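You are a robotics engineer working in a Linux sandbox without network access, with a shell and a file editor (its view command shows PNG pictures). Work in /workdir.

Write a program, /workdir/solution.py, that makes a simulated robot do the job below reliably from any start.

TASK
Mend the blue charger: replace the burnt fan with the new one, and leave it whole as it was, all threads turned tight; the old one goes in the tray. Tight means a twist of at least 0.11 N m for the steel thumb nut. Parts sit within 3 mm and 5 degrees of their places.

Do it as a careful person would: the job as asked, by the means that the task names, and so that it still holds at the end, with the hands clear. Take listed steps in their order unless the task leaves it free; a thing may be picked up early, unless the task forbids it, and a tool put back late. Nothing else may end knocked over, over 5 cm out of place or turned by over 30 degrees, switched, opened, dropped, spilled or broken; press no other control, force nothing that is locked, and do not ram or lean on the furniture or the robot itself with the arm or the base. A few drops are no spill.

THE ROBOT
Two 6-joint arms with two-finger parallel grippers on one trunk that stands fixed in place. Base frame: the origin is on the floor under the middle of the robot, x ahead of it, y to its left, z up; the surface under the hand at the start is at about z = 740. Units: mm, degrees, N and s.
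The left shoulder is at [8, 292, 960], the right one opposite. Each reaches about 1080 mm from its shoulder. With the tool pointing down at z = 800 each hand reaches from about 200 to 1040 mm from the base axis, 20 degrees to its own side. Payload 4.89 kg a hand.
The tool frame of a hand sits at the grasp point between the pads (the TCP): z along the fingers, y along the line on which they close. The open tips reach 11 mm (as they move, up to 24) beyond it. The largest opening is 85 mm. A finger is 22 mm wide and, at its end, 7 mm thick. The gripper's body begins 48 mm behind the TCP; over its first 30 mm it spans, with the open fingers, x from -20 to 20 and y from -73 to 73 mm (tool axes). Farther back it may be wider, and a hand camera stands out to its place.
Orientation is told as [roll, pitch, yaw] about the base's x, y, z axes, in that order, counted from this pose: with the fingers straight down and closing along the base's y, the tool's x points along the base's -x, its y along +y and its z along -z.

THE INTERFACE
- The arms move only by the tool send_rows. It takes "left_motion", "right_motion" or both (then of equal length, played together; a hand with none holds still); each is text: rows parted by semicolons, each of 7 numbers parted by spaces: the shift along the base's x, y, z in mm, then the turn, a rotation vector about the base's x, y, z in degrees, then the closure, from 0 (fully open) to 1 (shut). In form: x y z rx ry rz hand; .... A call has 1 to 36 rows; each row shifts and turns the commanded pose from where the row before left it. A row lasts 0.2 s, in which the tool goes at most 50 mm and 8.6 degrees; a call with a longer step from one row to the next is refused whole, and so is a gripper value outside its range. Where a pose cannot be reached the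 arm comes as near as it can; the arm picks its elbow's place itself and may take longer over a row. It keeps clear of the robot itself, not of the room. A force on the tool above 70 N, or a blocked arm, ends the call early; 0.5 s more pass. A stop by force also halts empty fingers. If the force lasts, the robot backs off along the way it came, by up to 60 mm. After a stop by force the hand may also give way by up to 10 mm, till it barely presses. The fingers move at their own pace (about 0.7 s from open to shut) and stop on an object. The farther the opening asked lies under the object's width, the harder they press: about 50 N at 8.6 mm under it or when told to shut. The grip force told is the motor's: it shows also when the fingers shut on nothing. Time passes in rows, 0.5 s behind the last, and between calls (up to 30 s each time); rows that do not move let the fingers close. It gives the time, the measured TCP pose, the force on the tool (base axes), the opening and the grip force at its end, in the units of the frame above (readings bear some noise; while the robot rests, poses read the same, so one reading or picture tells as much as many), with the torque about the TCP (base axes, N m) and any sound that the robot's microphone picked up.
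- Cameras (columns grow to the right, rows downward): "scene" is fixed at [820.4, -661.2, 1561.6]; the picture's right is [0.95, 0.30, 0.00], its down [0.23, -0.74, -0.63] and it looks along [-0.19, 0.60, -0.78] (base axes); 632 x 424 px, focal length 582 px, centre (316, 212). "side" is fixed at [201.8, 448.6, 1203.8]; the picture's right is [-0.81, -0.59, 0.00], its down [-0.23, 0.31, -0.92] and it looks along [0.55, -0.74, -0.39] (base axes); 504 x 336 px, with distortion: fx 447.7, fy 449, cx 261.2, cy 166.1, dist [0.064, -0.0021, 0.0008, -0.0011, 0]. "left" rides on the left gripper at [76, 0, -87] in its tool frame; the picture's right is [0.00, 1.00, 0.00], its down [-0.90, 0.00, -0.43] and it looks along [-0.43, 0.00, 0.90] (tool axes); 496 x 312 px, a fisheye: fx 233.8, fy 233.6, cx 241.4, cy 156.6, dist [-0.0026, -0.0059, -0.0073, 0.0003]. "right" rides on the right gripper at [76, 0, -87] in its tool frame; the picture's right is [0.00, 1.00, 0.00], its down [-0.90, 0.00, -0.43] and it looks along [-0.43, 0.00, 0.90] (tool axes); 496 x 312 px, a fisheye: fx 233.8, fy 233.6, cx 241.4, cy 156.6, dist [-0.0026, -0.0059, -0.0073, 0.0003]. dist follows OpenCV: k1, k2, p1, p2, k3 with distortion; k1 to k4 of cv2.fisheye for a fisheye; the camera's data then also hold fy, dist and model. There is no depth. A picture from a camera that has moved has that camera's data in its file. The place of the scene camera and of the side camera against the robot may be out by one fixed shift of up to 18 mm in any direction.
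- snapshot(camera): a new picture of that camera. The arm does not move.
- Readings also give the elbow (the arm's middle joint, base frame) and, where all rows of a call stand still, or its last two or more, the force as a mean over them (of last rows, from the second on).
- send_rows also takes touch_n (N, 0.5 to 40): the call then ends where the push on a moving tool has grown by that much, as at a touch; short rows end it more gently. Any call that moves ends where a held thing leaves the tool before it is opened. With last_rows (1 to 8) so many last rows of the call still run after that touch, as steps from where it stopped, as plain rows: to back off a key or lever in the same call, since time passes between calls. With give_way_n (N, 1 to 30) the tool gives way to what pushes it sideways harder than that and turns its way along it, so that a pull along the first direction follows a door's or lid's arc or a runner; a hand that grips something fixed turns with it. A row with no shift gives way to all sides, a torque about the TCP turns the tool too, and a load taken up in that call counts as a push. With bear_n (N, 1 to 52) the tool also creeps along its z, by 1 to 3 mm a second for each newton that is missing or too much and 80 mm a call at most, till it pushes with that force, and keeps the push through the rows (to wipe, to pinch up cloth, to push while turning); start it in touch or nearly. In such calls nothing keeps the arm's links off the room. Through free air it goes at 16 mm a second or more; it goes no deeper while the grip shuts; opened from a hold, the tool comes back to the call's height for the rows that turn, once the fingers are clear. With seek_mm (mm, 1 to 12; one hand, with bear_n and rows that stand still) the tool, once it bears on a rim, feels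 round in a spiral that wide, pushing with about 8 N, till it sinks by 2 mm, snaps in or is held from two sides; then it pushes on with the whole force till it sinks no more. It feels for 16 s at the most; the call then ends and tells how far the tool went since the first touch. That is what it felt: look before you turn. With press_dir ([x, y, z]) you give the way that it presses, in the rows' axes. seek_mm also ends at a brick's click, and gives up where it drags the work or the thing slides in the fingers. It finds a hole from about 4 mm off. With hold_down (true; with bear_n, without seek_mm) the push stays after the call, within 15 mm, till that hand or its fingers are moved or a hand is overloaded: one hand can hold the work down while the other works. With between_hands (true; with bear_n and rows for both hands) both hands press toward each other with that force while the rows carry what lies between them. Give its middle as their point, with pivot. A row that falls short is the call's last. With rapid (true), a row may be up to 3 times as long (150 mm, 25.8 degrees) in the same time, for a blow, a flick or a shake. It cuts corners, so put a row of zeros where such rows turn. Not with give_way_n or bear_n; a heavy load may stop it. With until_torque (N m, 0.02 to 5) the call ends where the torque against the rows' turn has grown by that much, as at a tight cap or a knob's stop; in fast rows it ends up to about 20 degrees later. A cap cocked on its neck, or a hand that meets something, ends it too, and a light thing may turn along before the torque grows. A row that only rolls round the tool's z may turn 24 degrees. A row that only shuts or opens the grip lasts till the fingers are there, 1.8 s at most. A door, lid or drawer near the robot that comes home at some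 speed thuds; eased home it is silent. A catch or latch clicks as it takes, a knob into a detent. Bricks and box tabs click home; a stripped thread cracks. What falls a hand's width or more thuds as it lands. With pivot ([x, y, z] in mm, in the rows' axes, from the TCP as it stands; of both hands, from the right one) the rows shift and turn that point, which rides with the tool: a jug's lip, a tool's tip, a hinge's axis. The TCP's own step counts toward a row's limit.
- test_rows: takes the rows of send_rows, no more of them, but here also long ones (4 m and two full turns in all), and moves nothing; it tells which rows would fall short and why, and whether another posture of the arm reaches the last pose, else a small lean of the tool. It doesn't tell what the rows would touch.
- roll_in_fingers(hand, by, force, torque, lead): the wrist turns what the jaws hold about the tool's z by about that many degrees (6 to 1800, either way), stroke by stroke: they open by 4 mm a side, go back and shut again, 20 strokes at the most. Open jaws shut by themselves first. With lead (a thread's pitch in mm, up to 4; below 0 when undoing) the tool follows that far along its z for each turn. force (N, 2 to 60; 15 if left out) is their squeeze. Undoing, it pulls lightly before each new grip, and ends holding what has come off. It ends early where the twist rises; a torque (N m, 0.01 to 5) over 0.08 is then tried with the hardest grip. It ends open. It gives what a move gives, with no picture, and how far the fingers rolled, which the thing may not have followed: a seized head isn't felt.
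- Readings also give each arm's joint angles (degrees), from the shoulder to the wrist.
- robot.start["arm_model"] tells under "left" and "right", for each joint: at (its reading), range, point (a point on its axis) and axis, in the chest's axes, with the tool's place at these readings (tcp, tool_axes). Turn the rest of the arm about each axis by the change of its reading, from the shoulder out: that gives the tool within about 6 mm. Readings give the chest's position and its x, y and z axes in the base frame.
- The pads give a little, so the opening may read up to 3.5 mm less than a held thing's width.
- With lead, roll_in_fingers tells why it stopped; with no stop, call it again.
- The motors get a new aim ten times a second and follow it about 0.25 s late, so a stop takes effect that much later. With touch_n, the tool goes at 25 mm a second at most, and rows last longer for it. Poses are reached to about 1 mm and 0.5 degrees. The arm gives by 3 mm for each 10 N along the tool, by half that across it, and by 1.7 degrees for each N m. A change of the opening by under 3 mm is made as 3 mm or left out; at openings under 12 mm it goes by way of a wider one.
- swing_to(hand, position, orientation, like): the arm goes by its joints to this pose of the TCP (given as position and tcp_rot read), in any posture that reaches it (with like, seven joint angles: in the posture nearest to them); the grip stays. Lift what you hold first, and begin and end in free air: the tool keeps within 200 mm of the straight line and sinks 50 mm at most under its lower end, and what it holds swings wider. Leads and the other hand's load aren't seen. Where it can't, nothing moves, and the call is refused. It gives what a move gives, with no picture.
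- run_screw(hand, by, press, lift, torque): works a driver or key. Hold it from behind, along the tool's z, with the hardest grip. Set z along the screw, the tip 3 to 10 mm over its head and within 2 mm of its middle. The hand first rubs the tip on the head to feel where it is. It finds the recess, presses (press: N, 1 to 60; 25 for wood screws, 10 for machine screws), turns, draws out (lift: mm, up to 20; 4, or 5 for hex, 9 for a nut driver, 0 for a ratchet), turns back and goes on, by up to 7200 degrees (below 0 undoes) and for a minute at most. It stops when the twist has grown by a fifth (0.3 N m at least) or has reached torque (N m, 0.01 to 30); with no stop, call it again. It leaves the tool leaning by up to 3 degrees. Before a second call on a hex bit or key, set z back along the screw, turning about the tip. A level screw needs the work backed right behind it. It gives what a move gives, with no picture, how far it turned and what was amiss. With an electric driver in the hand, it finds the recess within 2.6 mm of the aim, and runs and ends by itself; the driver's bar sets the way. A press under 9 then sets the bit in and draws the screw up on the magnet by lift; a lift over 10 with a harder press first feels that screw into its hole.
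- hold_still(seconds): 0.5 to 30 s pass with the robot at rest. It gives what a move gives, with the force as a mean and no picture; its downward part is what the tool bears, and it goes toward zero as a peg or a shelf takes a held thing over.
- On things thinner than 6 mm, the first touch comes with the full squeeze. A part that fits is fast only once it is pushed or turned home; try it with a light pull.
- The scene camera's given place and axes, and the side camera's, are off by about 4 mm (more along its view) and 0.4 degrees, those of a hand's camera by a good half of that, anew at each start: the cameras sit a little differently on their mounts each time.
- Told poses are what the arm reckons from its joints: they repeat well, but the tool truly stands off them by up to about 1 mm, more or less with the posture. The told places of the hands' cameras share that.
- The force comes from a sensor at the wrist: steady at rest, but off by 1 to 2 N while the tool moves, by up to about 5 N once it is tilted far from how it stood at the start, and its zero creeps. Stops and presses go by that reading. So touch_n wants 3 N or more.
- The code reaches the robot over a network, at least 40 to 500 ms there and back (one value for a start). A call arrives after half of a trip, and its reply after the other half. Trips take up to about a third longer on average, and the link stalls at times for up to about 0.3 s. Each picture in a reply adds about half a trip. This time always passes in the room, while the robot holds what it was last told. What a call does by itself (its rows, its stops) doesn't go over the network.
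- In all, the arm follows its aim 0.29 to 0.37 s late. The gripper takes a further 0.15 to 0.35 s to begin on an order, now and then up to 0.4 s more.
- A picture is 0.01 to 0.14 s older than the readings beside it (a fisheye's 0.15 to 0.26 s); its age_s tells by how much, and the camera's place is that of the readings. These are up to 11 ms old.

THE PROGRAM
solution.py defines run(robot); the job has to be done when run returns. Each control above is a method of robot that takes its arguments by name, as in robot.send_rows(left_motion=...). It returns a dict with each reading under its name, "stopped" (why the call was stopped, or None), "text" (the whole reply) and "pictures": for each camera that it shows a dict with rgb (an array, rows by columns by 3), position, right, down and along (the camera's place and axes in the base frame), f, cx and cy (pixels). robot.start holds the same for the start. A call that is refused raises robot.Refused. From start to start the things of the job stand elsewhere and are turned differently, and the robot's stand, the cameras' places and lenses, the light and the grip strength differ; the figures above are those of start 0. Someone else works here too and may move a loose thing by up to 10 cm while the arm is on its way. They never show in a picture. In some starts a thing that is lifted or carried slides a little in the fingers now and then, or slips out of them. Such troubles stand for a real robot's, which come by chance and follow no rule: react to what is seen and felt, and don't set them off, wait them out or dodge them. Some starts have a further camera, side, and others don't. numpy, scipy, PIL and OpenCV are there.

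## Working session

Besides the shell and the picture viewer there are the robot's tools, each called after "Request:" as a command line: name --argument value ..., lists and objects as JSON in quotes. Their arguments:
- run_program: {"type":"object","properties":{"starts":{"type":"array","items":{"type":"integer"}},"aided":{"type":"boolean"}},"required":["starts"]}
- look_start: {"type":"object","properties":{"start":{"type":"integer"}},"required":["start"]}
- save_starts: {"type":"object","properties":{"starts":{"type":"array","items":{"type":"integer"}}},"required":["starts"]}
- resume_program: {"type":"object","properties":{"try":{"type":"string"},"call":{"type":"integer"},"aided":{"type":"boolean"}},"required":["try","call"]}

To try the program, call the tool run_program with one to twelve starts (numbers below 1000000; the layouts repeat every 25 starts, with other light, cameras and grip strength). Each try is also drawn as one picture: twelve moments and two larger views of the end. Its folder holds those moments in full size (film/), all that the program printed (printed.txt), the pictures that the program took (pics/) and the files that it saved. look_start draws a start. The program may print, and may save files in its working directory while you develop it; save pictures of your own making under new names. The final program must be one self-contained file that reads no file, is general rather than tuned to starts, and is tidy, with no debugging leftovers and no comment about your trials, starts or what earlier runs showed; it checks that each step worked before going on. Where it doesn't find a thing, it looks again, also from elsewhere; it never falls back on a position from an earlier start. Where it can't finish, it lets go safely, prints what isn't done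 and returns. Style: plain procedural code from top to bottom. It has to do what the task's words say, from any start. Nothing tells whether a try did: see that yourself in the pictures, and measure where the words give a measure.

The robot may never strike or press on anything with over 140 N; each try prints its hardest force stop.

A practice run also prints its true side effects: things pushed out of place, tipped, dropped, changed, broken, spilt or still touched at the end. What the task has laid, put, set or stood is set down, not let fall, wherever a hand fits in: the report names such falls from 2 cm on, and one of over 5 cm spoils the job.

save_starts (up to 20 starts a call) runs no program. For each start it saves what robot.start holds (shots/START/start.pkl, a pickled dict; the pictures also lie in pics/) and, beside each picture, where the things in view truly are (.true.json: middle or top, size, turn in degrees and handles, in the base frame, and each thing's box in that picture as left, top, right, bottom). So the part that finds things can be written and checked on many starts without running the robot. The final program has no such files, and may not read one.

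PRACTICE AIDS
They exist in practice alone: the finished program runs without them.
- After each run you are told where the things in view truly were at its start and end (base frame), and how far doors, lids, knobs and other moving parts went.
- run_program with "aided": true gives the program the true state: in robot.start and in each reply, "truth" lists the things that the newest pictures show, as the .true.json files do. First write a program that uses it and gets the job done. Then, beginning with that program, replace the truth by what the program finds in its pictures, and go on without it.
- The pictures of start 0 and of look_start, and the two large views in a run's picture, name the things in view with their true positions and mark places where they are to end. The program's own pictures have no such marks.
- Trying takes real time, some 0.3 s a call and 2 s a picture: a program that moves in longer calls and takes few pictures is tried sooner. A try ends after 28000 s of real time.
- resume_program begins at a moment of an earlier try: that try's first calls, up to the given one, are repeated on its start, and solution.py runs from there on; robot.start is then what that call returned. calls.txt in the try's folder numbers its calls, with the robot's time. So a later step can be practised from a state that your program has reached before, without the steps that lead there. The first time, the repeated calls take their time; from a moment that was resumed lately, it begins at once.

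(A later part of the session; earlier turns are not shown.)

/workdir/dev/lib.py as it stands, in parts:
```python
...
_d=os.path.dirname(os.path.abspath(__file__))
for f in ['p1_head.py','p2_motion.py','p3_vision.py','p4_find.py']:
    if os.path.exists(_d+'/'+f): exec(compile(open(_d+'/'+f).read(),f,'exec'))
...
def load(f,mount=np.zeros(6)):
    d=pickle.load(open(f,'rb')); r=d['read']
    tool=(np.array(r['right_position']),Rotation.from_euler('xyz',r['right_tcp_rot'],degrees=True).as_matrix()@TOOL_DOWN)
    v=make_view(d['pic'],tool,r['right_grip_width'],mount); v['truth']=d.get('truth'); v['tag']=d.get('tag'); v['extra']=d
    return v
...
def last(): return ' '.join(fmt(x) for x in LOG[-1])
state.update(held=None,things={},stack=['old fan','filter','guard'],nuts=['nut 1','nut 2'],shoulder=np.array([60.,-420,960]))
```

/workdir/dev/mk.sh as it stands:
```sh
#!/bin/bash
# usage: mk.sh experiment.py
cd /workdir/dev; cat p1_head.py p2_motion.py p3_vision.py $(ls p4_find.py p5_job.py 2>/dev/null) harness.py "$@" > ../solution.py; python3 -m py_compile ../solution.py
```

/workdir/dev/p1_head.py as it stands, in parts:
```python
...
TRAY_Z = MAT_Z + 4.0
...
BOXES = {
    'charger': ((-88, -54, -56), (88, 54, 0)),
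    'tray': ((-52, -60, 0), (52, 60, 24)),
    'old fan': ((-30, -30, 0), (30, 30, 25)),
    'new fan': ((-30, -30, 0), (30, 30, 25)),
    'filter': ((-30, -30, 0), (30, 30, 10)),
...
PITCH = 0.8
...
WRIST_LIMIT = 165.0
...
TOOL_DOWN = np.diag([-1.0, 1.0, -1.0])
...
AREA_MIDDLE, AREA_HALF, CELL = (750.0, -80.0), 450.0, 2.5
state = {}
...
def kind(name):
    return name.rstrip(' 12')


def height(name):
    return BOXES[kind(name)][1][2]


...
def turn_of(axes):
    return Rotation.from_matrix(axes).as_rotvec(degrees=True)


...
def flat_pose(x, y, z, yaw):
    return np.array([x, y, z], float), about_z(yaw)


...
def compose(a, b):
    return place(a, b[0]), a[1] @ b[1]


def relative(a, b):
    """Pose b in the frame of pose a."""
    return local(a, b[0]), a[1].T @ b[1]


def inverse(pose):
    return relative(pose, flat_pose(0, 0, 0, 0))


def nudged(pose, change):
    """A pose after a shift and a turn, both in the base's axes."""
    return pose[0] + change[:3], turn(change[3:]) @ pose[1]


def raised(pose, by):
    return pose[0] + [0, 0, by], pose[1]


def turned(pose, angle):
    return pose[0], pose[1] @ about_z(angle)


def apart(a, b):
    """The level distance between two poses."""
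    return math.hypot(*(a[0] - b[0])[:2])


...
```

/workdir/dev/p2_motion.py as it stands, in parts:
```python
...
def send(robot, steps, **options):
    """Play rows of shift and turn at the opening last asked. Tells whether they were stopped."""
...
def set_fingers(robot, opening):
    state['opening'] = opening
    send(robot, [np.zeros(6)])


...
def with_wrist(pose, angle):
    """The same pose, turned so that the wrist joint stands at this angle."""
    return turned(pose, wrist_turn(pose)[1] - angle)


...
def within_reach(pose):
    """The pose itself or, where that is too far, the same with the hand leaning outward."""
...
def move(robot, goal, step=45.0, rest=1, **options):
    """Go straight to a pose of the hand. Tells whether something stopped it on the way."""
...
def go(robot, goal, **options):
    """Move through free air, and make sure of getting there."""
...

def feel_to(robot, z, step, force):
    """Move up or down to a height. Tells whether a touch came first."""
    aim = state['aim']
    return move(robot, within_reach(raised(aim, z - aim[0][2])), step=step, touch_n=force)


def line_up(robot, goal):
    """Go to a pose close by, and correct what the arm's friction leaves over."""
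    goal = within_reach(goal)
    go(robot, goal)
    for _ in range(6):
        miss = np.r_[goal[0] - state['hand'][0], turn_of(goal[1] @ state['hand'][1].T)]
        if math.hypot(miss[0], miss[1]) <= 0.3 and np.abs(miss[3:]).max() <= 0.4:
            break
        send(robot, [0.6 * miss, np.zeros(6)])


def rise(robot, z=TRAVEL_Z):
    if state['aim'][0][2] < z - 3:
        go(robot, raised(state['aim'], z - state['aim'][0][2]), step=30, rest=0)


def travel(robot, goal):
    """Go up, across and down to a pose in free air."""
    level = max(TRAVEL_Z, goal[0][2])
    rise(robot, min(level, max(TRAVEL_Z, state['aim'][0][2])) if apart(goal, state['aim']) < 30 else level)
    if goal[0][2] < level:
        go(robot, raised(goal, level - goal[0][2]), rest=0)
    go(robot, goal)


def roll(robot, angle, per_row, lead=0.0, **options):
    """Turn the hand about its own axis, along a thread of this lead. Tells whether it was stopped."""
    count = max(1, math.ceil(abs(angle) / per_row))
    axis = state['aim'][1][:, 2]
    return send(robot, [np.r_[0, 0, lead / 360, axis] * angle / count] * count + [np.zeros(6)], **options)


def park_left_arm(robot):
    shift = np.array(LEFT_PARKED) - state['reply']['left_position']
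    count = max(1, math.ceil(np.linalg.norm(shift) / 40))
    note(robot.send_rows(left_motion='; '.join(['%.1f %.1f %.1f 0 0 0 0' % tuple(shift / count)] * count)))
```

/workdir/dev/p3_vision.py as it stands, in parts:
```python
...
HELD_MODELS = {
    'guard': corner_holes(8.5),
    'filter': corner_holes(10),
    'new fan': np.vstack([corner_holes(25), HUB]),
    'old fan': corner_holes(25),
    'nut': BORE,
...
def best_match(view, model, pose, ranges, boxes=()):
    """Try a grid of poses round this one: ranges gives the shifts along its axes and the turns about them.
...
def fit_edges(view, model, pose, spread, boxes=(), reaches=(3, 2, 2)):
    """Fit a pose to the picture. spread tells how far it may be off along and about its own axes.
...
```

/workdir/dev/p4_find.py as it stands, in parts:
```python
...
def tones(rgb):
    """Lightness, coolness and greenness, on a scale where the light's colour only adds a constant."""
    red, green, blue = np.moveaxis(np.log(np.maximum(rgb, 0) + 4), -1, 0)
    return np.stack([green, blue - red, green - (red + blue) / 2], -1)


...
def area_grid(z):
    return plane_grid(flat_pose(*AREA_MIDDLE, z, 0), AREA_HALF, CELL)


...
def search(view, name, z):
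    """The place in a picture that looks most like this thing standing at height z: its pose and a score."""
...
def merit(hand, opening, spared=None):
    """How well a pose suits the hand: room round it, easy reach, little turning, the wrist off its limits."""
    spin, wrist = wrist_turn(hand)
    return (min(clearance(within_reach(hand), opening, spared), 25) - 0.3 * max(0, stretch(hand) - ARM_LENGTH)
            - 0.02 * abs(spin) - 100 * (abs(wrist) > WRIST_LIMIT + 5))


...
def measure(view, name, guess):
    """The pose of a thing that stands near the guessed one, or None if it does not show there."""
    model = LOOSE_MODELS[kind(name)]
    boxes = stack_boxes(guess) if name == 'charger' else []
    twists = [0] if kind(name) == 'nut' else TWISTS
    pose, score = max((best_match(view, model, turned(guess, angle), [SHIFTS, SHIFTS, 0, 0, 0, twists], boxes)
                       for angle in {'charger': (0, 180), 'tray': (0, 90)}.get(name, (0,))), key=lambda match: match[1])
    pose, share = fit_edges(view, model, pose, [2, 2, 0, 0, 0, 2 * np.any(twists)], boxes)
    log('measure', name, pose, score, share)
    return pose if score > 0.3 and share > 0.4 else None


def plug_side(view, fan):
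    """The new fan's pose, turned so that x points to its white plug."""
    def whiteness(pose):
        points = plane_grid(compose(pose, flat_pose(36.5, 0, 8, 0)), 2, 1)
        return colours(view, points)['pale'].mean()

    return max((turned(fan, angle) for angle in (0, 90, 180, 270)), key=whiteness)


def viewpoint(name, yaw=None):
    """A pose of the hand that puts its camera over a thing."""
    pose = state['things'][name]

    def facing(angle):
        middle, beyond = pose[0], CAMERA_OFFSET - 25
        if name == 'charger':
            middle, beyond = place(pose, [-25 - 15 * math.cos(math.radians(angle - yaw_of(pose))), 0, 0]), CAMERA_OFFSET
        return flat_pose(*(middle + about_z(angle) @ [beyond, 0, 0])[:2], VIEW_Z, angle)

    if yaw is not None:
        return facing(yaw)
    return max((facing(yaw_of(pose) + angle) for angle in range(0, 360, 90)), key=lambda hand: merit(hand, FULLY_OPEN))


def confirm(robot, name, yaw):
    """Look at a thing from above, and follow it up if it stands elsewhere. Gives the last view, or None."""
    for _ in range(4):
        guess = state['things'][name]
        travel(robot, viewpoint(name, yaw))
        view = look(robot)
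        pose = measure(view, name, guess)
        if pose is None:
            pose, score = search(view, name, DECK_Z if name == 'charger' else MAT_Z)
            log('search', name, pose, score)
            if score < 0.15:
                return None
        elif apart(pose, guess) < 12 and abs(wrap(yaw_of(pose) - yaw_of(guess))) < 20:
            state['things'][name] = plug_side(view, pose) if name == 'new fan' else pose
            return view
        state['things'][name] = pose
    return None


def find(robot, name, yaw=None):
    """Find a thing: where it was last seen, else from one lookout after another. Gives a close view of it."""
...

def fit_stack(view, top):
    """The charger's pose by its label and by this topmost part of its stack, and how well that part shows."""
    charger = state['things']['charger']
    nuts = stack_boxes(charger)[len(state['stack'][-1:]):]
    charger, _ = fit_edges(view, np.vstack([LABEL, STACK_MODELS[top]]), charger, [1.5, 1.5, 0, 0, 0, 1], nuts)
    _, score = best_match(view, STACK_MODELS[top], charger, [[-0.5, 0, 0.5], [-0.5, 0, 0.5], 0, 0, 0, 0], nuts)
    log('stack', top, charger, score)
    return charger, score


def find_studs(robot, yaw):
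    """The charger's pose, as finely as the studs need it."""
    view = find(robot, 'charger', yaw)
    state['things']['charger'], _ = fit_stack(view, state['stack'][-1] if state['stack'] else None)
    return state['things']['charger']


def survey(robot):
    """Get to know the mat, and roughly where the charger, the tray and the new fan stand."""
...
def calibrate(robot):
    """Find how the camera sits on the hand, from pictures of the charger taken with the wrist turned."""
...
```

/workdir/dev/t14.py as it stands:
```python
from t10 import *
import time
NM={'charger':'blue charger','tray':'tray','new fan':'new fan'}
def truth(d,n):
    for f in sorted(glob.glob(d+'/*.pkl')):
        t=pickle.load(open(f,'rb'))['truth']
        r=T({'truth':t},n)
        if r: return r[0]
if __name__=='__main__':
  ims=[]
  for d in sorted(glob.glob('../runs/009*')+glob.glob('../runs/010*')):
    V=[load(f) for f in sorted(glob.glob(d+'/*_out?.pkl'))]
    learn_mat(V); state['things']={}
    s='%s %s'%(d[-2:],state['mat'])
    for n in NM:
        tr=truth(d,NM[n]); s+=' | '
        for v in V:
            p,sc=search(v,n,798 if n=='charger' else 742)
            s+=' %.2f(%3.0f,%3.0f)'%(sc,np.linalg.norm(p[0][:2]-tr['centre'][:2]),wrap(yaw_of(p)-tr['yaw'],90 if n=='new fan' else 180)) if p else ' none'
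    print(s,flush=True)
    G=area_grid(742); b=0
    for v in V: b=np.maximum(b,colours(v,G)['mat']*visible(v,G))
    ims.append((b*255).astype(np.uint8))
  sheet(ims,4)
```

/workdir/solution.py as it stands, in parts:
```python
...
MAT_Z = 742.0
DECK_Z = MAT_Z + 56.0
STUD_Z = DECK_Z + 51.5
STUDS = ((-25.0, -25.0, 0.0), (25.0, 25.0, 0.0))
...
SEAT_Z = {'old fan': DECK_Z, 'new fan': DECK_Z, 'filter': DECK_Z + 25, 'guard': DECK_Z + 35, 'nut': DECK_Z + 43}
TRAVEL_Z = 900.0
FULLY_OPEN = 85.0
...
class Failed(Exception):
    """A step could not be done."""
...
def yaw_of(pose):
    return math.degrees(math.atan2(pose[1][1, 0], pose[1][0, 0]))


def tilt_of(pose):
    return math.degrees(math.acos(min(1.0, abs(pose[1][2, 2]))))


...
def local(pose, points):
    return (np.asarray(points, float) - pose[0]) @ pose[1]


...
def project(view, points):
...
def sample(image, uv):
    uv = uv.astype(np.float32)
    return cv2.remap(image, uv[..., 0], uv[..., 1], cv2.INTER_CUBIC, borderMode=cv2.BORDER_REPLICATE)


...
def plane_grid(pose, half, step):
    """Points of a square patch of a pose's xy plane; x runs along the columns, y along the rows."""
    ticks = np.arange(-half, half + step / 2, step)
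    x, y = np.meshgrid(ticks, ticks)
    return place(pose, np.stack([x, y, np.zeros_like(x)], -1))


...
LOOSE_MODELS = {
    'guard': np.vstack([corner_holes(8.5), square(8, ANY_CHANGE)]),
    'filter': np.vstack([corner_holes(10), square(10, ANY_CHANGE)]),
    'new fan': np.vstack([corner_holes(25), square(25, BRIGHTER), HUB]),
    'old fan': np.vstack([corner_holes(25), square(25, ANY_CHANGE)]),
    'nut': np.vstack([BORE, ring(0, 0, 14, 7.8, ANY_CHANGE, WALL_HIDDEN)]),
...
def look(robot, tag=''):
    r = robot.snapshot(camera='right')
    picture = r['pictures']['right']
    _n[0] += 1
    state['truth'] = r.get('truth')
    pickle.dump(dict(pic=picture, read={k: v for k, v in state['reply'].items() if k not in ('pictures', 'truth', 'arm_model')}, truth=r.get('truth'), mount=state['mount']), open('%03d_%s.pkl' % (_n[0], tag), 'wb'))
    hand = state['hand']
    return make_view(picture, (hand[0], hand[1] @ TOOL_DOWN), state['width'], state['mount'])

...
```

View /workdir/v/a.png

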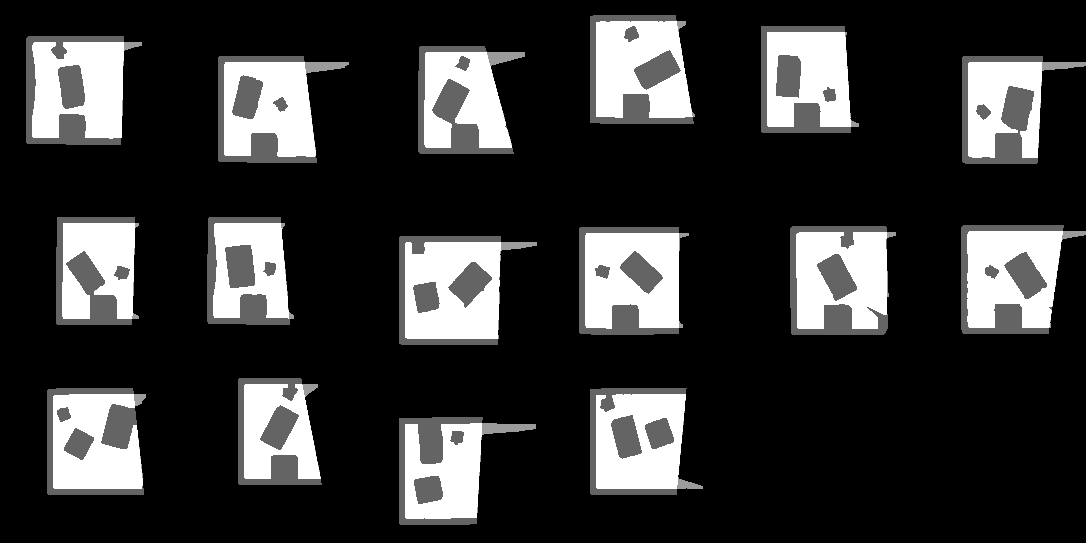

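```bash
cd /workdir/dev && cat > t18.py <<'EOF'
from t14 import *
M0=np.array([-0.68, 2.41, 2.52, -0.32, 0.17, -0.02])
V=[load(f,M0) for f in sorted(glob.glob('../runs/012_start0/*mat_*.pkl'))]
state['mat']=np.median(tones(V[4]['soft'][60:120,100:200]).reshape(-1,3),0); state['area']=np.ones((361,361),bool); print(state['mat'])
for v,(n,P) in zip(V,[('filter',flat_pose(750,-200,742,-86))]*2+[('guard',flat_pose(751,-300,742,-86))]*2+[('nut',flat_pose(602,-320,742,0))]*2):
    measure(v,n,P); s=last()
    measure(v,n,nudged(P,np.r_[18,14,0,0,0,10])); s+=' false %.2f/%.2f'%LOG[-1][3:]
    state['things']={}
    p,sc=search(v,n,742); print(s,'search',fmt(p),'%.2f'%sc)
def held(v,name,g):
    H=(v['tool'][0],v['tool'][1]@TOOL_DOWN); model=HELD_MODELS[name]
    t0=time.time()
    if name=='nut':
        p,sc=best_match(v,model,compose(H,g),[0,[-.5,0,.5],np.arange(-10,3.1,.25),0,0,0]); print(name,fmt(relative(H,p)),'%.2f'%sc); return
    p,sc=best_match(v,model,compose(H,g),[np.arange(-8,8.1,1),[-.8,0,.8],np.arange(-10,3.1,1),0,np.arange(-12,12.1,3),0])
    p1,q=fit_edges(v,model,p,[2,1,2,.5,3,1]); r=relative(H,p1)
    p2,q2=fit_edges(v,model,compose(H,flat_pose(*r[0],0)),[2,1,2,0,0,1])
    print(name,fmt(relative(H,p)),'%.2f'%sc,'tilt',turn_of(relative(H,p)[1]),'| fit',r[0],turn_of(r[1]),'%.2f'%q,'| flat',fmt(relative(H,p2)),'%.2f %.1fs'%(q2,time.time()-t0))
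for f,n,z in (('003','filter',-21.5),('005','filter',-21.5),('008','guard',-21.5),('010','guard',-21.5),('013','nut',-25.5),('015','nut',-25.5)):
    held(load('../runs/012_start0/%s_held.pkl'%f,M0),n,flat_pose(0,0,z,0))
for f in sorted(glob.glob('../runs/011_start0/*held.pkl'))[:3]: held(load(f,M0),'new fan',flat_pose(0,0,-27.2,0))
cal=pickle.load(open('cal.pkl','rb'))
for d in sorted(cal):
    for f in glob.glob(d+'/*fan_held.pkl'): held(load(f,cal[d][0]),'new fan',flat_pose(0,0,-27.2,0))
EOF
python3 t18.py
```

```text
[ 5.18 -0.43  0.08]
measure filter (749.6 -199.8 742.0 | -85.6) 0.95 1.00 false 0.18/0.35 search (750.0 -297.5 742.0 | 6.0) 0.87
measure filter (749.8 -199.5 742.0 | -85.6) 0.95 1.00 false 0.30/0.26 search (750.0 -200.0 742.0 | 6.0) 0.70
measure guard (750.2 -299.8 742.0 | -85.8) 0.86 0.93 false 0.43/0.41 search (750.0 -300.0 742.0 | 6.0) 0.81
measure guard (750.3 -299.9 742.0 | -85.7) 0.90 0.93 false 0.54/0.46 search (750.0 -300.0 742.0 | 6.0) 0.65
measure nut (601.2 -319.1 742.0 | 0.0) 0.90 0.83 false 0.14/0.57 search (602.5 -320.0 742.0 | 0.0) 0.64
measure nut (601.2 -319.1 742.0 | 0.0) 0.94 0.94 false 0.23/0.45 search (602.5 -320.0 742.0 | 0.0) 0.53
filter (0.0 0.0 -23.5 | -0.0) 1.00 tilt [0. 0. 0.] | fit [ -0.08   0.28 -22.95] [0.13 0.14 0.03] 1.00 | flat (0.0 0.3 -23.0 | -0.0) 1.00 0.4s
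filter (0.0 -0.8 -22.5 | -0.0) 1.00 tilt [0. 0. 0.] | fit [  0.21  -0.05 -22.52] [ 0.1   0.18 -0.02] 1.00 | flat (0.3 -0.1 -22.6 | -0.0) 1.00 0.3s
guard (0.0 -0.0 -21.5 | 0.0) 1.00 tilt [0. 0. 0.] | fit [ -0.04   0.27 -21.17] [-0.17 -0.16  0.15] 1.00 | flat (-0.1 0.3 -21.1 | 0.2) 1.00 0.3s
guard (0.0 0.0 -21.5 | -0.0) 1.00 tilt [0. 0. 0.] | fit [ -0.29   0.19 -21.03] [-0.31 -0.12  0.15] 1.00 | flat (-0.3 0.2 -21.0 | 0.2) 1.00 0.3s
nut (-0.0 0.5 -24.2 | -0.0) 1.00
nut (0.0 -0.0 -23.0 | 0.0) 1.00
new fan (1.0 0.8 -27.2 | -0.0) 1.00 tilt [0. 0. 0.] | fit [  1.35   0.11 -27.65] [ 0.04 -0.07  0.04] 0.92 | flat (1.3 0.1 -27.6 | 0.0) 0.93 0.4s
new fan (2.0 0.0 -33.2 | -0.0) 1.00 tilt [0. 0. 0.] | fit [  1.73   0.06 -32.45] [-0.17  0.24 -0.06] 0.97 | flat (1.9 0.1 -32.5 | -0.0) 0.99 0.4s
new fan (2.0 0.0 -32.2 | -0.0) 1.00 tilt [0. 0. 0.] | fit [  1.85   0.36 -32.37] [-0.03  0.38  0.  ] 0.99 | flat (2.2 0.4 -32.6 | -0.0) 0.98 0.5s
new fan (0.0 0.8 -28.2 | 0.0) 1.00 tilt [0. 0. 0.] | fit [ -0.27   0.43 -27.7 ] [-0.02 -0.05 -0.16] 0.94 | flat (-0.3 0.4 -27.7 | -0.1) 0.94 0.3s
new fan (0.0 -0.0 -27.2 | -0.0) 0.99 tilt [0. 0. 0.] | fit [  0.56   0.   -27.85] [-0.16 -0.43 -0.5 ] 0.92 | flat (0.1 0.0 -27.5 | -0.4) 0.92 0.3s
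new fan (0.0 -0.0 -27.2 | -0.0) 0.99 tilt [0. 0. 0.] | fit [  0.67   0.25 -27.9 ] [ 0.24 -0.01 -0.28] 0.97 | flat (0.7 0.2 -27.9 | -0.4) 0.97 0.4s
new fan (-0.0 -0.0 -27.2 | 0.0) 1.00 tilt [0. 0. 0.] | fit [  0.15  -0.15 -27.87] [ 0.02 -0.05 -0.43] 1.00 | flat (0.1 -0.2 -27.8 | -0.4) 1.00 0.5s
new fan (1.0 0.0 -28.2 | -0.0) 1.00 tilt [0. 0. 0.] | fit [  0.67  -0.15 -27.62] [-0.   -0.12 -0.04] 1.00 | flat (0.6 -0.1 -27.6 | -0.0) 1.00 0.5s
new fan (-0.0 -0.0 -29.2 | -0.0) 1.00 tilt [0. 0. 0.] | fit [ -0.35   0.   -28.43] [ 0.17  0.16 -0.1 ] 1.00 | flat (-0.2 -0.1 -28.5 | -0.1) 0.99 0.5s
new fan (-0.0 -0.0 -28.2 | 0.0) 1.00 tilt [0. 0. 0.] | fit [ -0.02   0.16 -27.85] [-0.17  0.17 -0.42] 0.96 | flat (0.2 0.2 -28.0 | -0.3) 0.95 0.5s
new fan (-0.0 0.0 -28.2 | -0.0) 1.00 tilt [0. 0. 0.] | fit [ -0.22   0.27 -27.63] [0.21 0.16 0.07] 0.99 | flat (-0.1 0.2 -27.7 | -0.0) 0.98 0.5s
new fan (0.0 -0.0 -28.2 | -0.0) 1.00 tilt [0. 0. 0.] | fit [ -0.37  -0.1  -27.74] [0.09 0.11 0.02] 1.00 | flat (-0.3 -0.1 -27.8 | -0.0) 1.00 0.5s
new fan (1.0 -0.0 -28.2 | 0.0) 1.00 tilt [0. 0. 0.] | fit [  0.99  -0.09 -28.32] [ 0.17 -0.27  0.35] 1.00 | flat (0.8 -0.2 -28.2 | 0.3) 0.98 0.6s
new fan (0.0 0.8 -27.2 | 0.0) 1.00 tilt [0. 0. 0.] | fit [  0.55   0.44 -28.15] [-0.14 -0.18  0.22] 1.00 | flat (0.4 0.5 -28.1 | 0.3) 1.00 0.5s
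new fan (1.0 0.0 -27.2 | 0.0) 0.99 tilt [0. 0. 0.] | fit [  1.     0.29 -27.52] [0.02 0.09 0.61] 0.96 | flat (1.1 0.3 -27.6 | 0.6) 0.96 0.5s
new fan (-0.0 0.8 -27.2 | -0.0) 1.00 tilt [0. 0. 0.] | fit [  0.75   0.63 -28.32] [-0.08 -0.03  0.12] 1.00 | flat (0.7 0.7 -28.3 | 0.1) 1.00 0.5s
new fan (0.0 0.0 -27.2 | 0.0) 1.00 tilt [0. 0. 0.] | fit [  0.19   0.29 -27.74] [0.13 0.06 0.09] 0.92 | flat (0.2 0.3 -27.7 | 0.1) 0.92 0.5s
new fan (8.0 -0.8 -26.2 | -0.0) 0.79 tilt [-0. 12. -0.] | fit [  8.   -0.8 -26.2] [-0. 12. -0.] 0.00 | flat (8.0 -0.8 -26.2 | 0.0) 0.00 0.2s
```

```bash
cd /workdir/dev && python3 - <<'EOF'
s=open('p2_motion.py').read()
a=s.index("def feel_to("); b=s.index("def line_up(")
s=s[:a]+'''def feel(robot, goal, step, force):
    """Go slowly toward a pose. Tells whether a touch came first."""
    return move(robot, within_reach(goal), step=step, touch_n=force)


def aim_at_height(z):
    return raised(state['aim'], z - state['aim'][0][2])


'''+s[b:]
a=s.index("def rise("); b=s.index("def roll(")
s=s[:a]+'''def rise(robot, z=TRAVEL_Z):
    if state['aim'][0][2] < z - 3:
        go(robot, aim_at_height(z), step=30, rest=0)


def travel(robot, goal):
    """Go up, across and down to a pose in free air."""
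    rise(robot)
    if goal[0][2] < TRAVEL_Z:
        go(robot, raised(goal, TRAVEL_Z - goal[0][2]), rest=0)
    go(robot, goal)


'''+s[b:]
open('p2_motion.py','w').write(s)

s=open('p4_find.py').read()
s=s.replace("return pose if score > 0.3 and share > 0.4 else None","return pose if score > 0.7 and share > 0.3 else None")
a=s.index("def plug_side("); b=s.index("def viewpoint(")
s=s[:a]+s[b:]
s=s.replace("""            state['things'][name] = plug_side(view, pose) if name == 'new fan' else pose
""","""            state['things'][name] = pose
""")
s=s.replace('''def fit_stack(''','''def find_fan(robot, name):
    """Find a loose fan, and turn its pose so that x points to the plug that stands out on one side."""
    view = find(robot, name)
    for angle in (180, 90, 180, None):
        sides = [turned(state['things'][name], quarter) for quarter in (0, 90, 180, 270)]
        contrast = []
        for side in sides:
            plug, left, right = (tones(sample(view['soft'], project(view, plane_grid(
                compose(side, flat_pose(36.5, y, 8, 0)), 1.5, 1)))).mean((0, 1)) * (0.5, 1, 2) for y in (0, 13, -13))
            contrast.append(min(np.linalg.norm(plug - left), np.linalg.norm(plug - right)))
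        log('plug', np.array(contrast))
        second, first = np.sort(contrast)[-2:]
        if first > max(0.15, 2.5 * second):
            state['things'][name] = sides[np.argmax(contrast)]
            return
        if angle:
            view = find(robot, name, yaw_of(state['hand']) + angle)
    raise Failed('the plug of the %s is not to be seen' % name)


def fit_stack(''')
open('p4_find.py','w').write(s)
EOF
cat > p5_job.py <<'EOF'

# ---------------------------------------------------------------- taking and holding

GRIP_DEPTH = {'old fan': 27.2, 'new fan': 27.2, 'filter': 20.8, 'guard': 20.4, 'nut': 25.5}
ATTEMPTS = 6


def breadth(name):
    return 2 * BOXES[kind(name)][1][1]


def open_width(name):
    return breadth(name) + 12


def seat(name):
    """The pose that a part has in the whole charger."""
    return compose(state['things']['charger'], flat_pose(*STUDS.get(name, (0, 0)), SEAT_Z[kind(name)] - DECK_Z, 0))


def grip_on(name, part, angle=0):
    """The hand's pose for gripping a part, turned against it by an angle."""
    return turned(raised(part, GRIP_DEPTH[kind(name)]), angle)


def lowest(name, pose):
    """The height of a part's lowest point."""
    return pose[0][2] - breadth(name) / 2 * np.abs(pose[1][2, :2]).sum()


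def hand_for(target):
    """The hand's pose that brings the held part to a target."""
    hand = within_reach(compose(target, inverse(state['grip'])))
    part = compose(hand, state['grip'])
    return hand[0] + np.r_[(target[0] - part[0])[:2], target[0][2] - lowest(state['held'], part)], hand[1]


def shut_on(robot, name):
    set_fingers(robot, 0)
    if not -4 < state['width'] - breadth(name) < 2.5:
        raise Failed('the fingers missed the %s' % name)


def grasp(robot, name, hand):
    """Lower the open fingers round a part from just above, and shut them."""
    line_up(robot, raised(hand, height(name) + 8))
    if feel(robot, aim_at_height(hand[0][2] + state['aim'][0][2] - state['hand'][0][2]), 3, 5):
        raise Failed('the fingers met something beside the %s' % name)
    shut_on(robot, name)


def hold(name, grip):
    """Note that a part has left its place, and how it sits in the hand."""
    state.update(held=name, grip=grip)
    state['things'].pop(name, None)
    for parts in (state['stack'], state['nuts']):
        if name in parts:
            parts.remove(name)


def release(robot):
    name, state['held'] = state['held'], None
    set_fingers(robot, open_width(name))


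def measure_grip(robot):
    """See how the held part sits in the fingers now. Gives the view."""
    name, hand, view = state['held'], state['hand'], look(robot)
    model, boxes, view['boxes'] = HELD_MODELS[kind(name)], view['boxes'], []
    quarter = 90 * round(yaw_of(state['grip']) / 90)
    pose = compose(hand, turned(state['grip'], -quarter))
    if kind(name) == 'nut':
        pose, score = best_match(view, model, pose, [0, 0, np.arange(-9, 4, 0.5), 0, 0, 0])
        pose, share = fit_edges(view, model, pose, [0, 0.3, 1, 0, 0, 0], reaches=(2, 2))
    else:
        pose, score = best_match(view, model, pose, [range(-8, 9), [-0.8, 0, 0.8], range(-10, 5), 0, range(-12, 13, 3), 0])
        pose, share = fit_edges(view, model, pose, [2, 1, 2, 0.5, 3, 1])
        grip = relative(hand, pose)
        if tilt_of(grip) < 1.2:
            pose, share = fit_edges(view, model, compose(hand, flat_pose(*grip[0], yaw_of(grip))), [2, 1, 2, 0, 0, 1])
    log('grip', name, relative(hand, pose), tilt_of(relative(hand, pose)), score, share)
    if score < 0.6 or share < 0.3:
        raise Failed('the %s does not sit right in the fingers' % name)
    state['grip'] = turned(relative(hand, pose), quarter)
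    view['boxes'] = boxes
    return view


def check_unmoved(view, name):
    pose = measure(view, name, state['things'][name])
    if pose is None or apart(pose, state['things'][name]) > 3:
        raise Failed('the %s has moved' % name)


def pick_up(robot, name):
    """Pick a loose part up, with a grip that also suits its place on the charger."""
    (find_fan if name.endswith('fan') else find)(robot, name)

    def worth(angle):
        at_seat = 0 if kind(name) == 'nut' else merit(grip_on(name, seat(name), angle), breadth(name), 'charger')
        return merit(grip_on(name, state['things'][name], angle), open_width(name), name) + at_seat

    angle = max(range(0, 360, {'nut': 30, 'filter': 90, 'guard': 90}.get(kind(name), 180)), key=worth)
    set_fingers(robot, open_width(name))
    move_there = travel
    for _ in range(4):
        guess = state['things'][name]
        move_there(robot, raised(grip_on(name, guess, angle), height(name) + 17))
        part, move_there = measure(look(robot), name, guess), go
        if part is None:
            raise Failed('the %s has moved' % name)
        state['things'][name] = part
        if apart(part, guess) < 2.5:
            break
    grasp(robot, name, grip_on(name, part, angle))
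    grip = relative(state['hand'], part)
    hold(name, (grip[0] * (1, 0, 1), grip[1]))
    rise(robot)


def lift_off(robot, name):
    """Draw the topmost part up off the studs."""
    angle = max((0, 180), key=lambda angle: merit(grip_on(name, seat(name), angle), open_width(name), 'charger'))
    find_studs(robot, yaw_of(seat(name)) + angle)
    part = seat(name)
    set_fingers(robot, open_width(name))
    travel(robot, raised(grip_on(name, part, angle), STUD_Z - part[0][2] + 15))
    check_unmoved(look(robot), 'charger')
    grasp(robot, name, grip_on(name, part, angle))
    hold(name, relative(grip_on(name, part, angle), part))
    if feel(robot, raised(state['aim'], STUD_Z + 6 - part[0][2]), 3, 25):
        raise Failed('the %s sticks on the studs' % name)
    rise(robot)


def regrip(robot, nut, wrist):
    """Open, turn the wrist back to this angle, and shut on the nut again."""
    set_fingers(robot, breadth(nut) + 9)
    z = state['hand'][0][2]
    roll(robot, state['wrist'] - wrist, 23.5)
    line_up(robot, flat_pose(*seat(nut)[0][:2], z, yaw_of(state['hand'])))
    shut_on(robot, nut)


def comes_free(robot):
    """Pull lightly at the gripped nut. If its thread holds it, go back."""
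    before = state['aim']
    held_fast = feel(robot, raised(before, 10), 1, 4)
    log('pull', held_fast)
    if held_fast:
        move(robot, before)
    return not held_fast


def unscrew(robot, nut):
    """Turn a nut off its stud, stroke by stroke, and lift it."""
    find_studs(robot, yaw_of(with_wrist(seat(nut), WRIST_LIMIT)))
    hand = with_wrist(grip_on(nut, seat(nut)), WRIST_LIMIT)
    set_fingers(robot, open_width(nut))
    travel(robot, raised(hand, 25))
    check_unmoved(look(robot), 'charger')
    grasp(robot, nut, hand)
    for stroke in range(14):
        if stroke:
            regrip(robot, nut, WRIST_LIMIT)
        roll(robot, state['wrist'] + WRIST_LIMIT, 20 if stroke else 10, PITCH * (stroke < 7))
        if stroke >= 6 and comes_free(robot):
            hold(nut, flat_pose(0, 0, -GRIP_DEPTH['nut'], 0))
            rise(robot)
            return
    raise Failed('the %s does not come off' % nut)


def take(robot, name):
    (unscrew if name in state['nuts'] else lift_off if name in state['stack'] else pick_up)(robot, name)


# ---------------------------------------------------------------- putting down

def set_down(robot, target):
    """Lower the held part till it stands at the target, and let go."""
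    name = state['held']
    travel(robot, raised(hand_for(target), TRAVEL_Z - hand_for(target)[0][2]))
    measure_grip(robot)
    hand = hand_for(target)
    go(robot, raised(hand, TRAVEL_Z - hand[0][2]))
    touched = feel(robot, raised(hand, 9), 5, 7) or feel(robot, raised(hand, -9), 1.5, 3.5)
    measure_grip(robot)
    part = compose(state['hand'], state['grip'])
    log('down', name, touched, part, lowest(name, part))
    if not touched or abs(lowest(name, part) - target[0][2]) > 5:
        raise Failed('the %s did not come to stand' % name)
    release(robot)
    state['things'][name] = flat_pose(*part[0][:2], target[0][2], yaw_of(part))
    rise(robot)


def park(robot, name):
    """Set the held part down on a free piece of the mat near the charger."""
    points, free = area_grid(MAT_Z), state['bare'].copy()
    for other, pose in state['things'].items():
        free &= (np.abs(local(pose, points)[..., :2]) - BOXES[kind(other)][1][:2]).max(-1) > (20 if other == 'new fan' else 8)
    room = CELL * cv2.distanceTransform(free.astype(np.uint8), cv2.DIST_L2, 5)
    from_charger, from_shoulder = (np.linalg.norm((points - point)[..., :2], axis=-1)
                                   for point in (state['things']['charger'][0], state['shoulder']))
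    worth = np.minimum(room, 42 + breadth(name) / 2) - 0.1 * from_charger - 0.3 * np.maximum(0, from_shoulder - 820)
    spot = points[np.unravel_index(np.where(free, worth, -np.inf).argmax(), worth.shape)]
    target = max((flat_pose(*spot, yaw) for yaw in range(0, 360, 15)),
                 key=lambda pose: merit(compose(pose, inverse(state['grip'])), open_width(name)))
    log('park', name, target, float(room[np.unravel_index(np.where(free, worth, -np.inf).argmax(), worth.shape)]))
    state['bare'] &= np.linalg.norm((points - spot)[..., :2], axis=-1) > 20
    set_down(robot, target)


def check_in_tray(robot, name):
    find(robot, 'tray')
    find(robot, name)
    if np.abs(local(state['things']['tray'], state['things'][name][0])[:2]).max() > 28:
        raise Failed('the %s is not in the tray' % name)


def put_in_tray(robot, name):
    """Set the held fan down in the middle of the tray, with the fingers along its longer side."""
    find(robot, 'tray')
    floor = raised(state['things']['tray'], TRAY_Z - MAT_Z)
    target = max((compose(turned(floor, angle), flat_pose(-4.5, 0, 0, 0)) for angle in (0, 180)),
                 key=lambda pose: merit(hand_for(pose), open_width(name), 'tray'))
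    set_down(robot, target)
    check_in_tray(robot, name)


def onto_studs(robot, target, depth):
    """Bring the held part over the studs' tips, and lower it onto them by this depth."""
    over = raised(target, STUD_Z + 4.5 - target[0][2])
    travel(robot, raised(hand_for(over), 14))
    check_unmoved(measure_grip(robot), 'charger')
    line_up(robot, hand_for(over))
    start = state['hand'][0][2]
    touched = feel(robot, raised(state['aim'], -4.5 - depth), 1.2, 3)
    log('tips', touched, start - state['hand'][0][2] - 4.5)
    return touched


def seek_studs(robot):
    send(robot, [np.zeros(6)] * 2, bear_n=8, seek_mm=3)
    state['aim'] = state['hand']
    log('seek', state['reply']['text'].split('\n')[0][:200])


def held_height(robot):
    measure_grip(robot)
    return compose(state['hand'], state['grip'])[0][2]


def slide_on(robot, name):
    """Slide the held part down the studs, press it home and let go."""
    find_studs(robot, yaw_of(seat(name)) - yaw_of(state['grip']))
    if onto_studs(robot, seat(name), 7):
        seek_studs(robot)
    home = SEAT_Z[name] - state['grip'][0][2]
    if state['hand'][0][2] > home + 4:
        feel(robot, aim_at_height(home + 2), 2.5, 8)
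    touched = feel(robot, aim_at_height(home - 8), 1, 12 if name == 'new fan' else 6)
    z = held_height(robot)
    log('home', name, touched, z - SEAT_Z[name])
    if not touched or abs(z - SEAT_Z[name]) > 2.5:
        raise Failed('the %s did not go home' % name)
    release(robot)
    state['stack'].append(name)
    rise(robot)
    if not on_studs(robot, name):
        raise Failed('the %s does not sit on the studs' % name)


def screw_on(robot, nut):
    """Set the held nut on its stud, turn it down and make it tight."""
    find_studs(robot, yaw_of(with_wrist(seat(nut), -WRIST_LIMIT)))
    target = turned(with_wrist(seat(nut), -WRIST_LIMIT), yaw_of(state['grip']))
    touched = onto_studs(robot, target, 10)
    if touched and held_height(robot) > STUD_Z - 2:
        seek_studs(robot)
    z = held_height(robot)
    log('nut on', touched, z)
    if not touched or not SEAT_Z['nut'] + 1.5 < z < STUD_Z - 1.5:
        raise Failed('the %s did not find its stud' % nut)
    state['held'] = None
    state['nuts'].append(nut)
    move(robot, raised(state['aim'], -1))
    total = 0
    for stroke in range(12):
        if stroke:
            regrip(robot, nut, -WRIST_LIMIT)
        before = state['wrist']
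        seated = roll(robot, before - WRIST_LIMIT, 20 if total < 1500 else 12, PITCH, until_torque=0.09)
        total += state['wrist'] - before
        log('stroke', total, seated)
        if seated:
            break
        if stroke == 1 and comes_free(robot):
            hold(nut, flat_pose(0, 0, -GRIP_DEPTH['nut'], 0))
            raise Failed('the thread of the %s did not catch' % nut)
    if not seated or total < 1200:
        raise Failed('the %s did not run down its thread' % nut)
    tighten(robot, nut)
    set_fingers(robot, open_width(nut))
    rise(robot)


def tighten(robot, nut):
    """Turn a seated nut till a fresh grip meets well over the twist asked for at once."""
    for _ in range(4):
        regrip(robot, nut, 0)
        stopped = roll(robot, -100, 3, until_torque=0.22)
        log('tighten', stopped, state['wrist'])
        regrip(robot, nut, 0)
        firm = roll(robot, -16, 2, until_torque=0.14)
        log('firm', firm, state['wrist'])
        if firm:
            roll(robot, -12, 2)
            return
    raise Failed('the %s does not get tight' % nut)


# ---------------------------------------------------------------- the job

def on_studs(robot, name):
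    """Look whether a part sits on the studs."""
    view = find(robot, 'charger')
    if kind(name) != 'nut':
        return fit_stack(view, name)[1] > 0.6
    charger = state['things']['charger'] = fit_stack(view, 'guard')[0]
    pose, score = best_match(view, LOOSE_MODELS['nut'], seat(name), [[-0.7, 0, 0.7], [-0.7, 0, 0.7], np.arange(-1, 7, 0.5), 0, 0, 0])
    log('nut there', name, relative(charger, pose), score)
    return score > 0.55


def recover(robot, name):
    """After a mishap, get the hand clear and see where the part is."""
    state['aim'] = state['hand']
    if state['held'] and state['width'] >= 8:
        rise(robot)
        return
    state['held'], fell_at = None, state['hand'][0]
    set_fingers(robot, max(open_width(name), min(FULLY_OPEN, state['width'] + 8)))
    rise(robot)
    parts = state['nuts'] if kind(name) == 'nut' else state['stack']
    if name not in state['things']:
        if name not in parts:
            parts.append(name)
        if not on_studs(robot, name):
            parts.remove(name)
            state['things'][name] = flat_pose(*fell_at[:2], MAT_Z, 0)


def bring(robot, name, put):
    """Take a part from wherever it is and put it, trying again after a mishap."""
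    for attempt in range(ATTEMPTS):
        try:
            if attempt:
                recover(robot, name)
            if not state['held']:
                take(robot, name)
            put(robot, name)
            return
        except (Failed, robot.Refused) as trouble:
            print('Mishap: %s.' % trouble)
    raise Failed('the %s could not be brought to its place' % name)


def let_go(robot):
    """Set down what the hand holds, and get clear of the work."""
    state['aim'] = state['hand']
    try:
        if state['held']:
            park(robot, state['held'])
    except (Failed, robot.Refused):
        state['held'] = None
        feel(robot, aim_at_height(MAT_Z + 12), 2, 4)
    state['held'] = None
    set_fingers(robot, min(FULLY_OPEN, state['width'] + 12))
    move(robot, within_reach(aim_at_height(max(state['aim'][0][2], 1000))))


STEPS = (
    ('nut 1', park, 'take off the first nut'),
    ('nut 2', park, 'take off the second nut'),
    ('guard', park, 'take off the guard'),
    ('filter', park, 'take off the filter'),
    ('old fan', put_in_tray, 'put the burnt fan in the tray'),
    ('new fan', slide_on, 'fit the new fan'),
    ('filter', slide_on, 'put the filter back'),
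    ('guard', slide_on, 'put the guard back'),
    ('nut 1', screw_on, 'screw the first nut tight'),
    ('nut 2', screw_on, 'screw the second nut tight'),
)


def run(robot):
    start = robot.start
    state.clear()
    state.update(opening=FULLY_OPEN, mount=np.zeros(6), held=None, things={},
                 stack=['old fan', 'filter', 'guard'], nuts=list(STUDS),
                 shoulder=start['chest position'] + np.array(start['arm_model']['right']['point'][0]) @ start['chest axes'])
    note(start)
    done = 0
    try:
        park_left_arm(robot)
        survey(robot)
        calibrate(robot)
        for name, put, _ in STEPS:
            bring(robot, name, put)
            done += 1
            log('DONE', done)
        if not all(on_studs(robot, name) for name in ('guard', *STUDS)):
            raise Failed('the charger does not look whole')
        check_in_tray(robot, 'old fan')
        print('Done: the new fan is in, both nuts are tight and the burnt fan is in the tray.')
    except (Failed, robot.Refused) as trouble:
        print('Stopped: %s. Not done: %s.' % (trouble, ', '.join(words for _, _, words in STEPS[done:]) or 'the last check'))
    let_go(robot)

EOF
cat > harness.py <<'EOF'

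# ---- development harness
import pickle, sys
_n = [0]
_look = look
def look(robot):
    view = _look(robot)
    _n[0] += 1
    pickle.dump(dict(pic=view['picture'], read={k: v for k, v in state['reply'].items() if k not in ('pictures', 'truth', 'arm_model')}, truth=state['reply'].get('truth'),
                     state={k: v for k, v in state.items() if k not in ('reply', 'bare', 'area')}, maps={k: np.packbits(state[k]) for k in ('bare', 'area') if k in state}),
                open('%03d_%s.pkl' % (_n[0], sys._getframe(1).f_code.co_name), 'wb'))
    return view
def fmt(x):
    if isinstance(x, tuple) and len(x) == 2 and hasattr(x[0], 'shape'): return '(%.1f %.1f %.1f | %.1f)' % (*x[0], yaw_of(x))
    if isinstance(x, float): return '%.2f' % x
    return str(x)
_calls = [0]
_note = note
def note(reply):
    _calls[0] += 1
    if reply.get('sound') or (reply.get('stopped') and 'changed' not in reply['stopped'] and 'torque grew' not in reply['stopped']):
        state['reply'] = reply
        log('!!', reply.get('sound'), (reply.get('stopped') or '')[:200], reply['right_position'], reply['right_force'], reply['right_grip_width'])
    return _note(reply)
def log(*a):
    with open('log.txt', 'a') as f:
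        f.write('%4.0fs c%d p%d %s\n' % (state['reply']['clock'], _calls[0] - 1 + _n[0], _n[0], ' '.join(fmt(x) for x in a)))
_print = print
def print(*a):
    log('PRINT', *a); _print(*a)
np.set_printoptions(precision=2, suppress=True, linewidth=200)
EOF
sed -i "s/'p4_find.py'\]/'p4_find.py','p5_job.py']/" lib.py
./mk.sh && python3 -c "
import pickle
s=pickle.load(open('/workdir/shots/5/start.pkl','rb')); print(s['chest position'], s['chest axes'])"; python3 -m pyflakes ../solution.py 2>&1 | head; wc ../solution.py
```

```text
[0.3, 0.0, 960.1] [[1.0, 0.0, 0.0], [0.0, 1.0, 0.0], [0.0, 0.0, 1.0]]
python3.13: No module named pyflakes
 1270  6649 53208 ../solution.py
```

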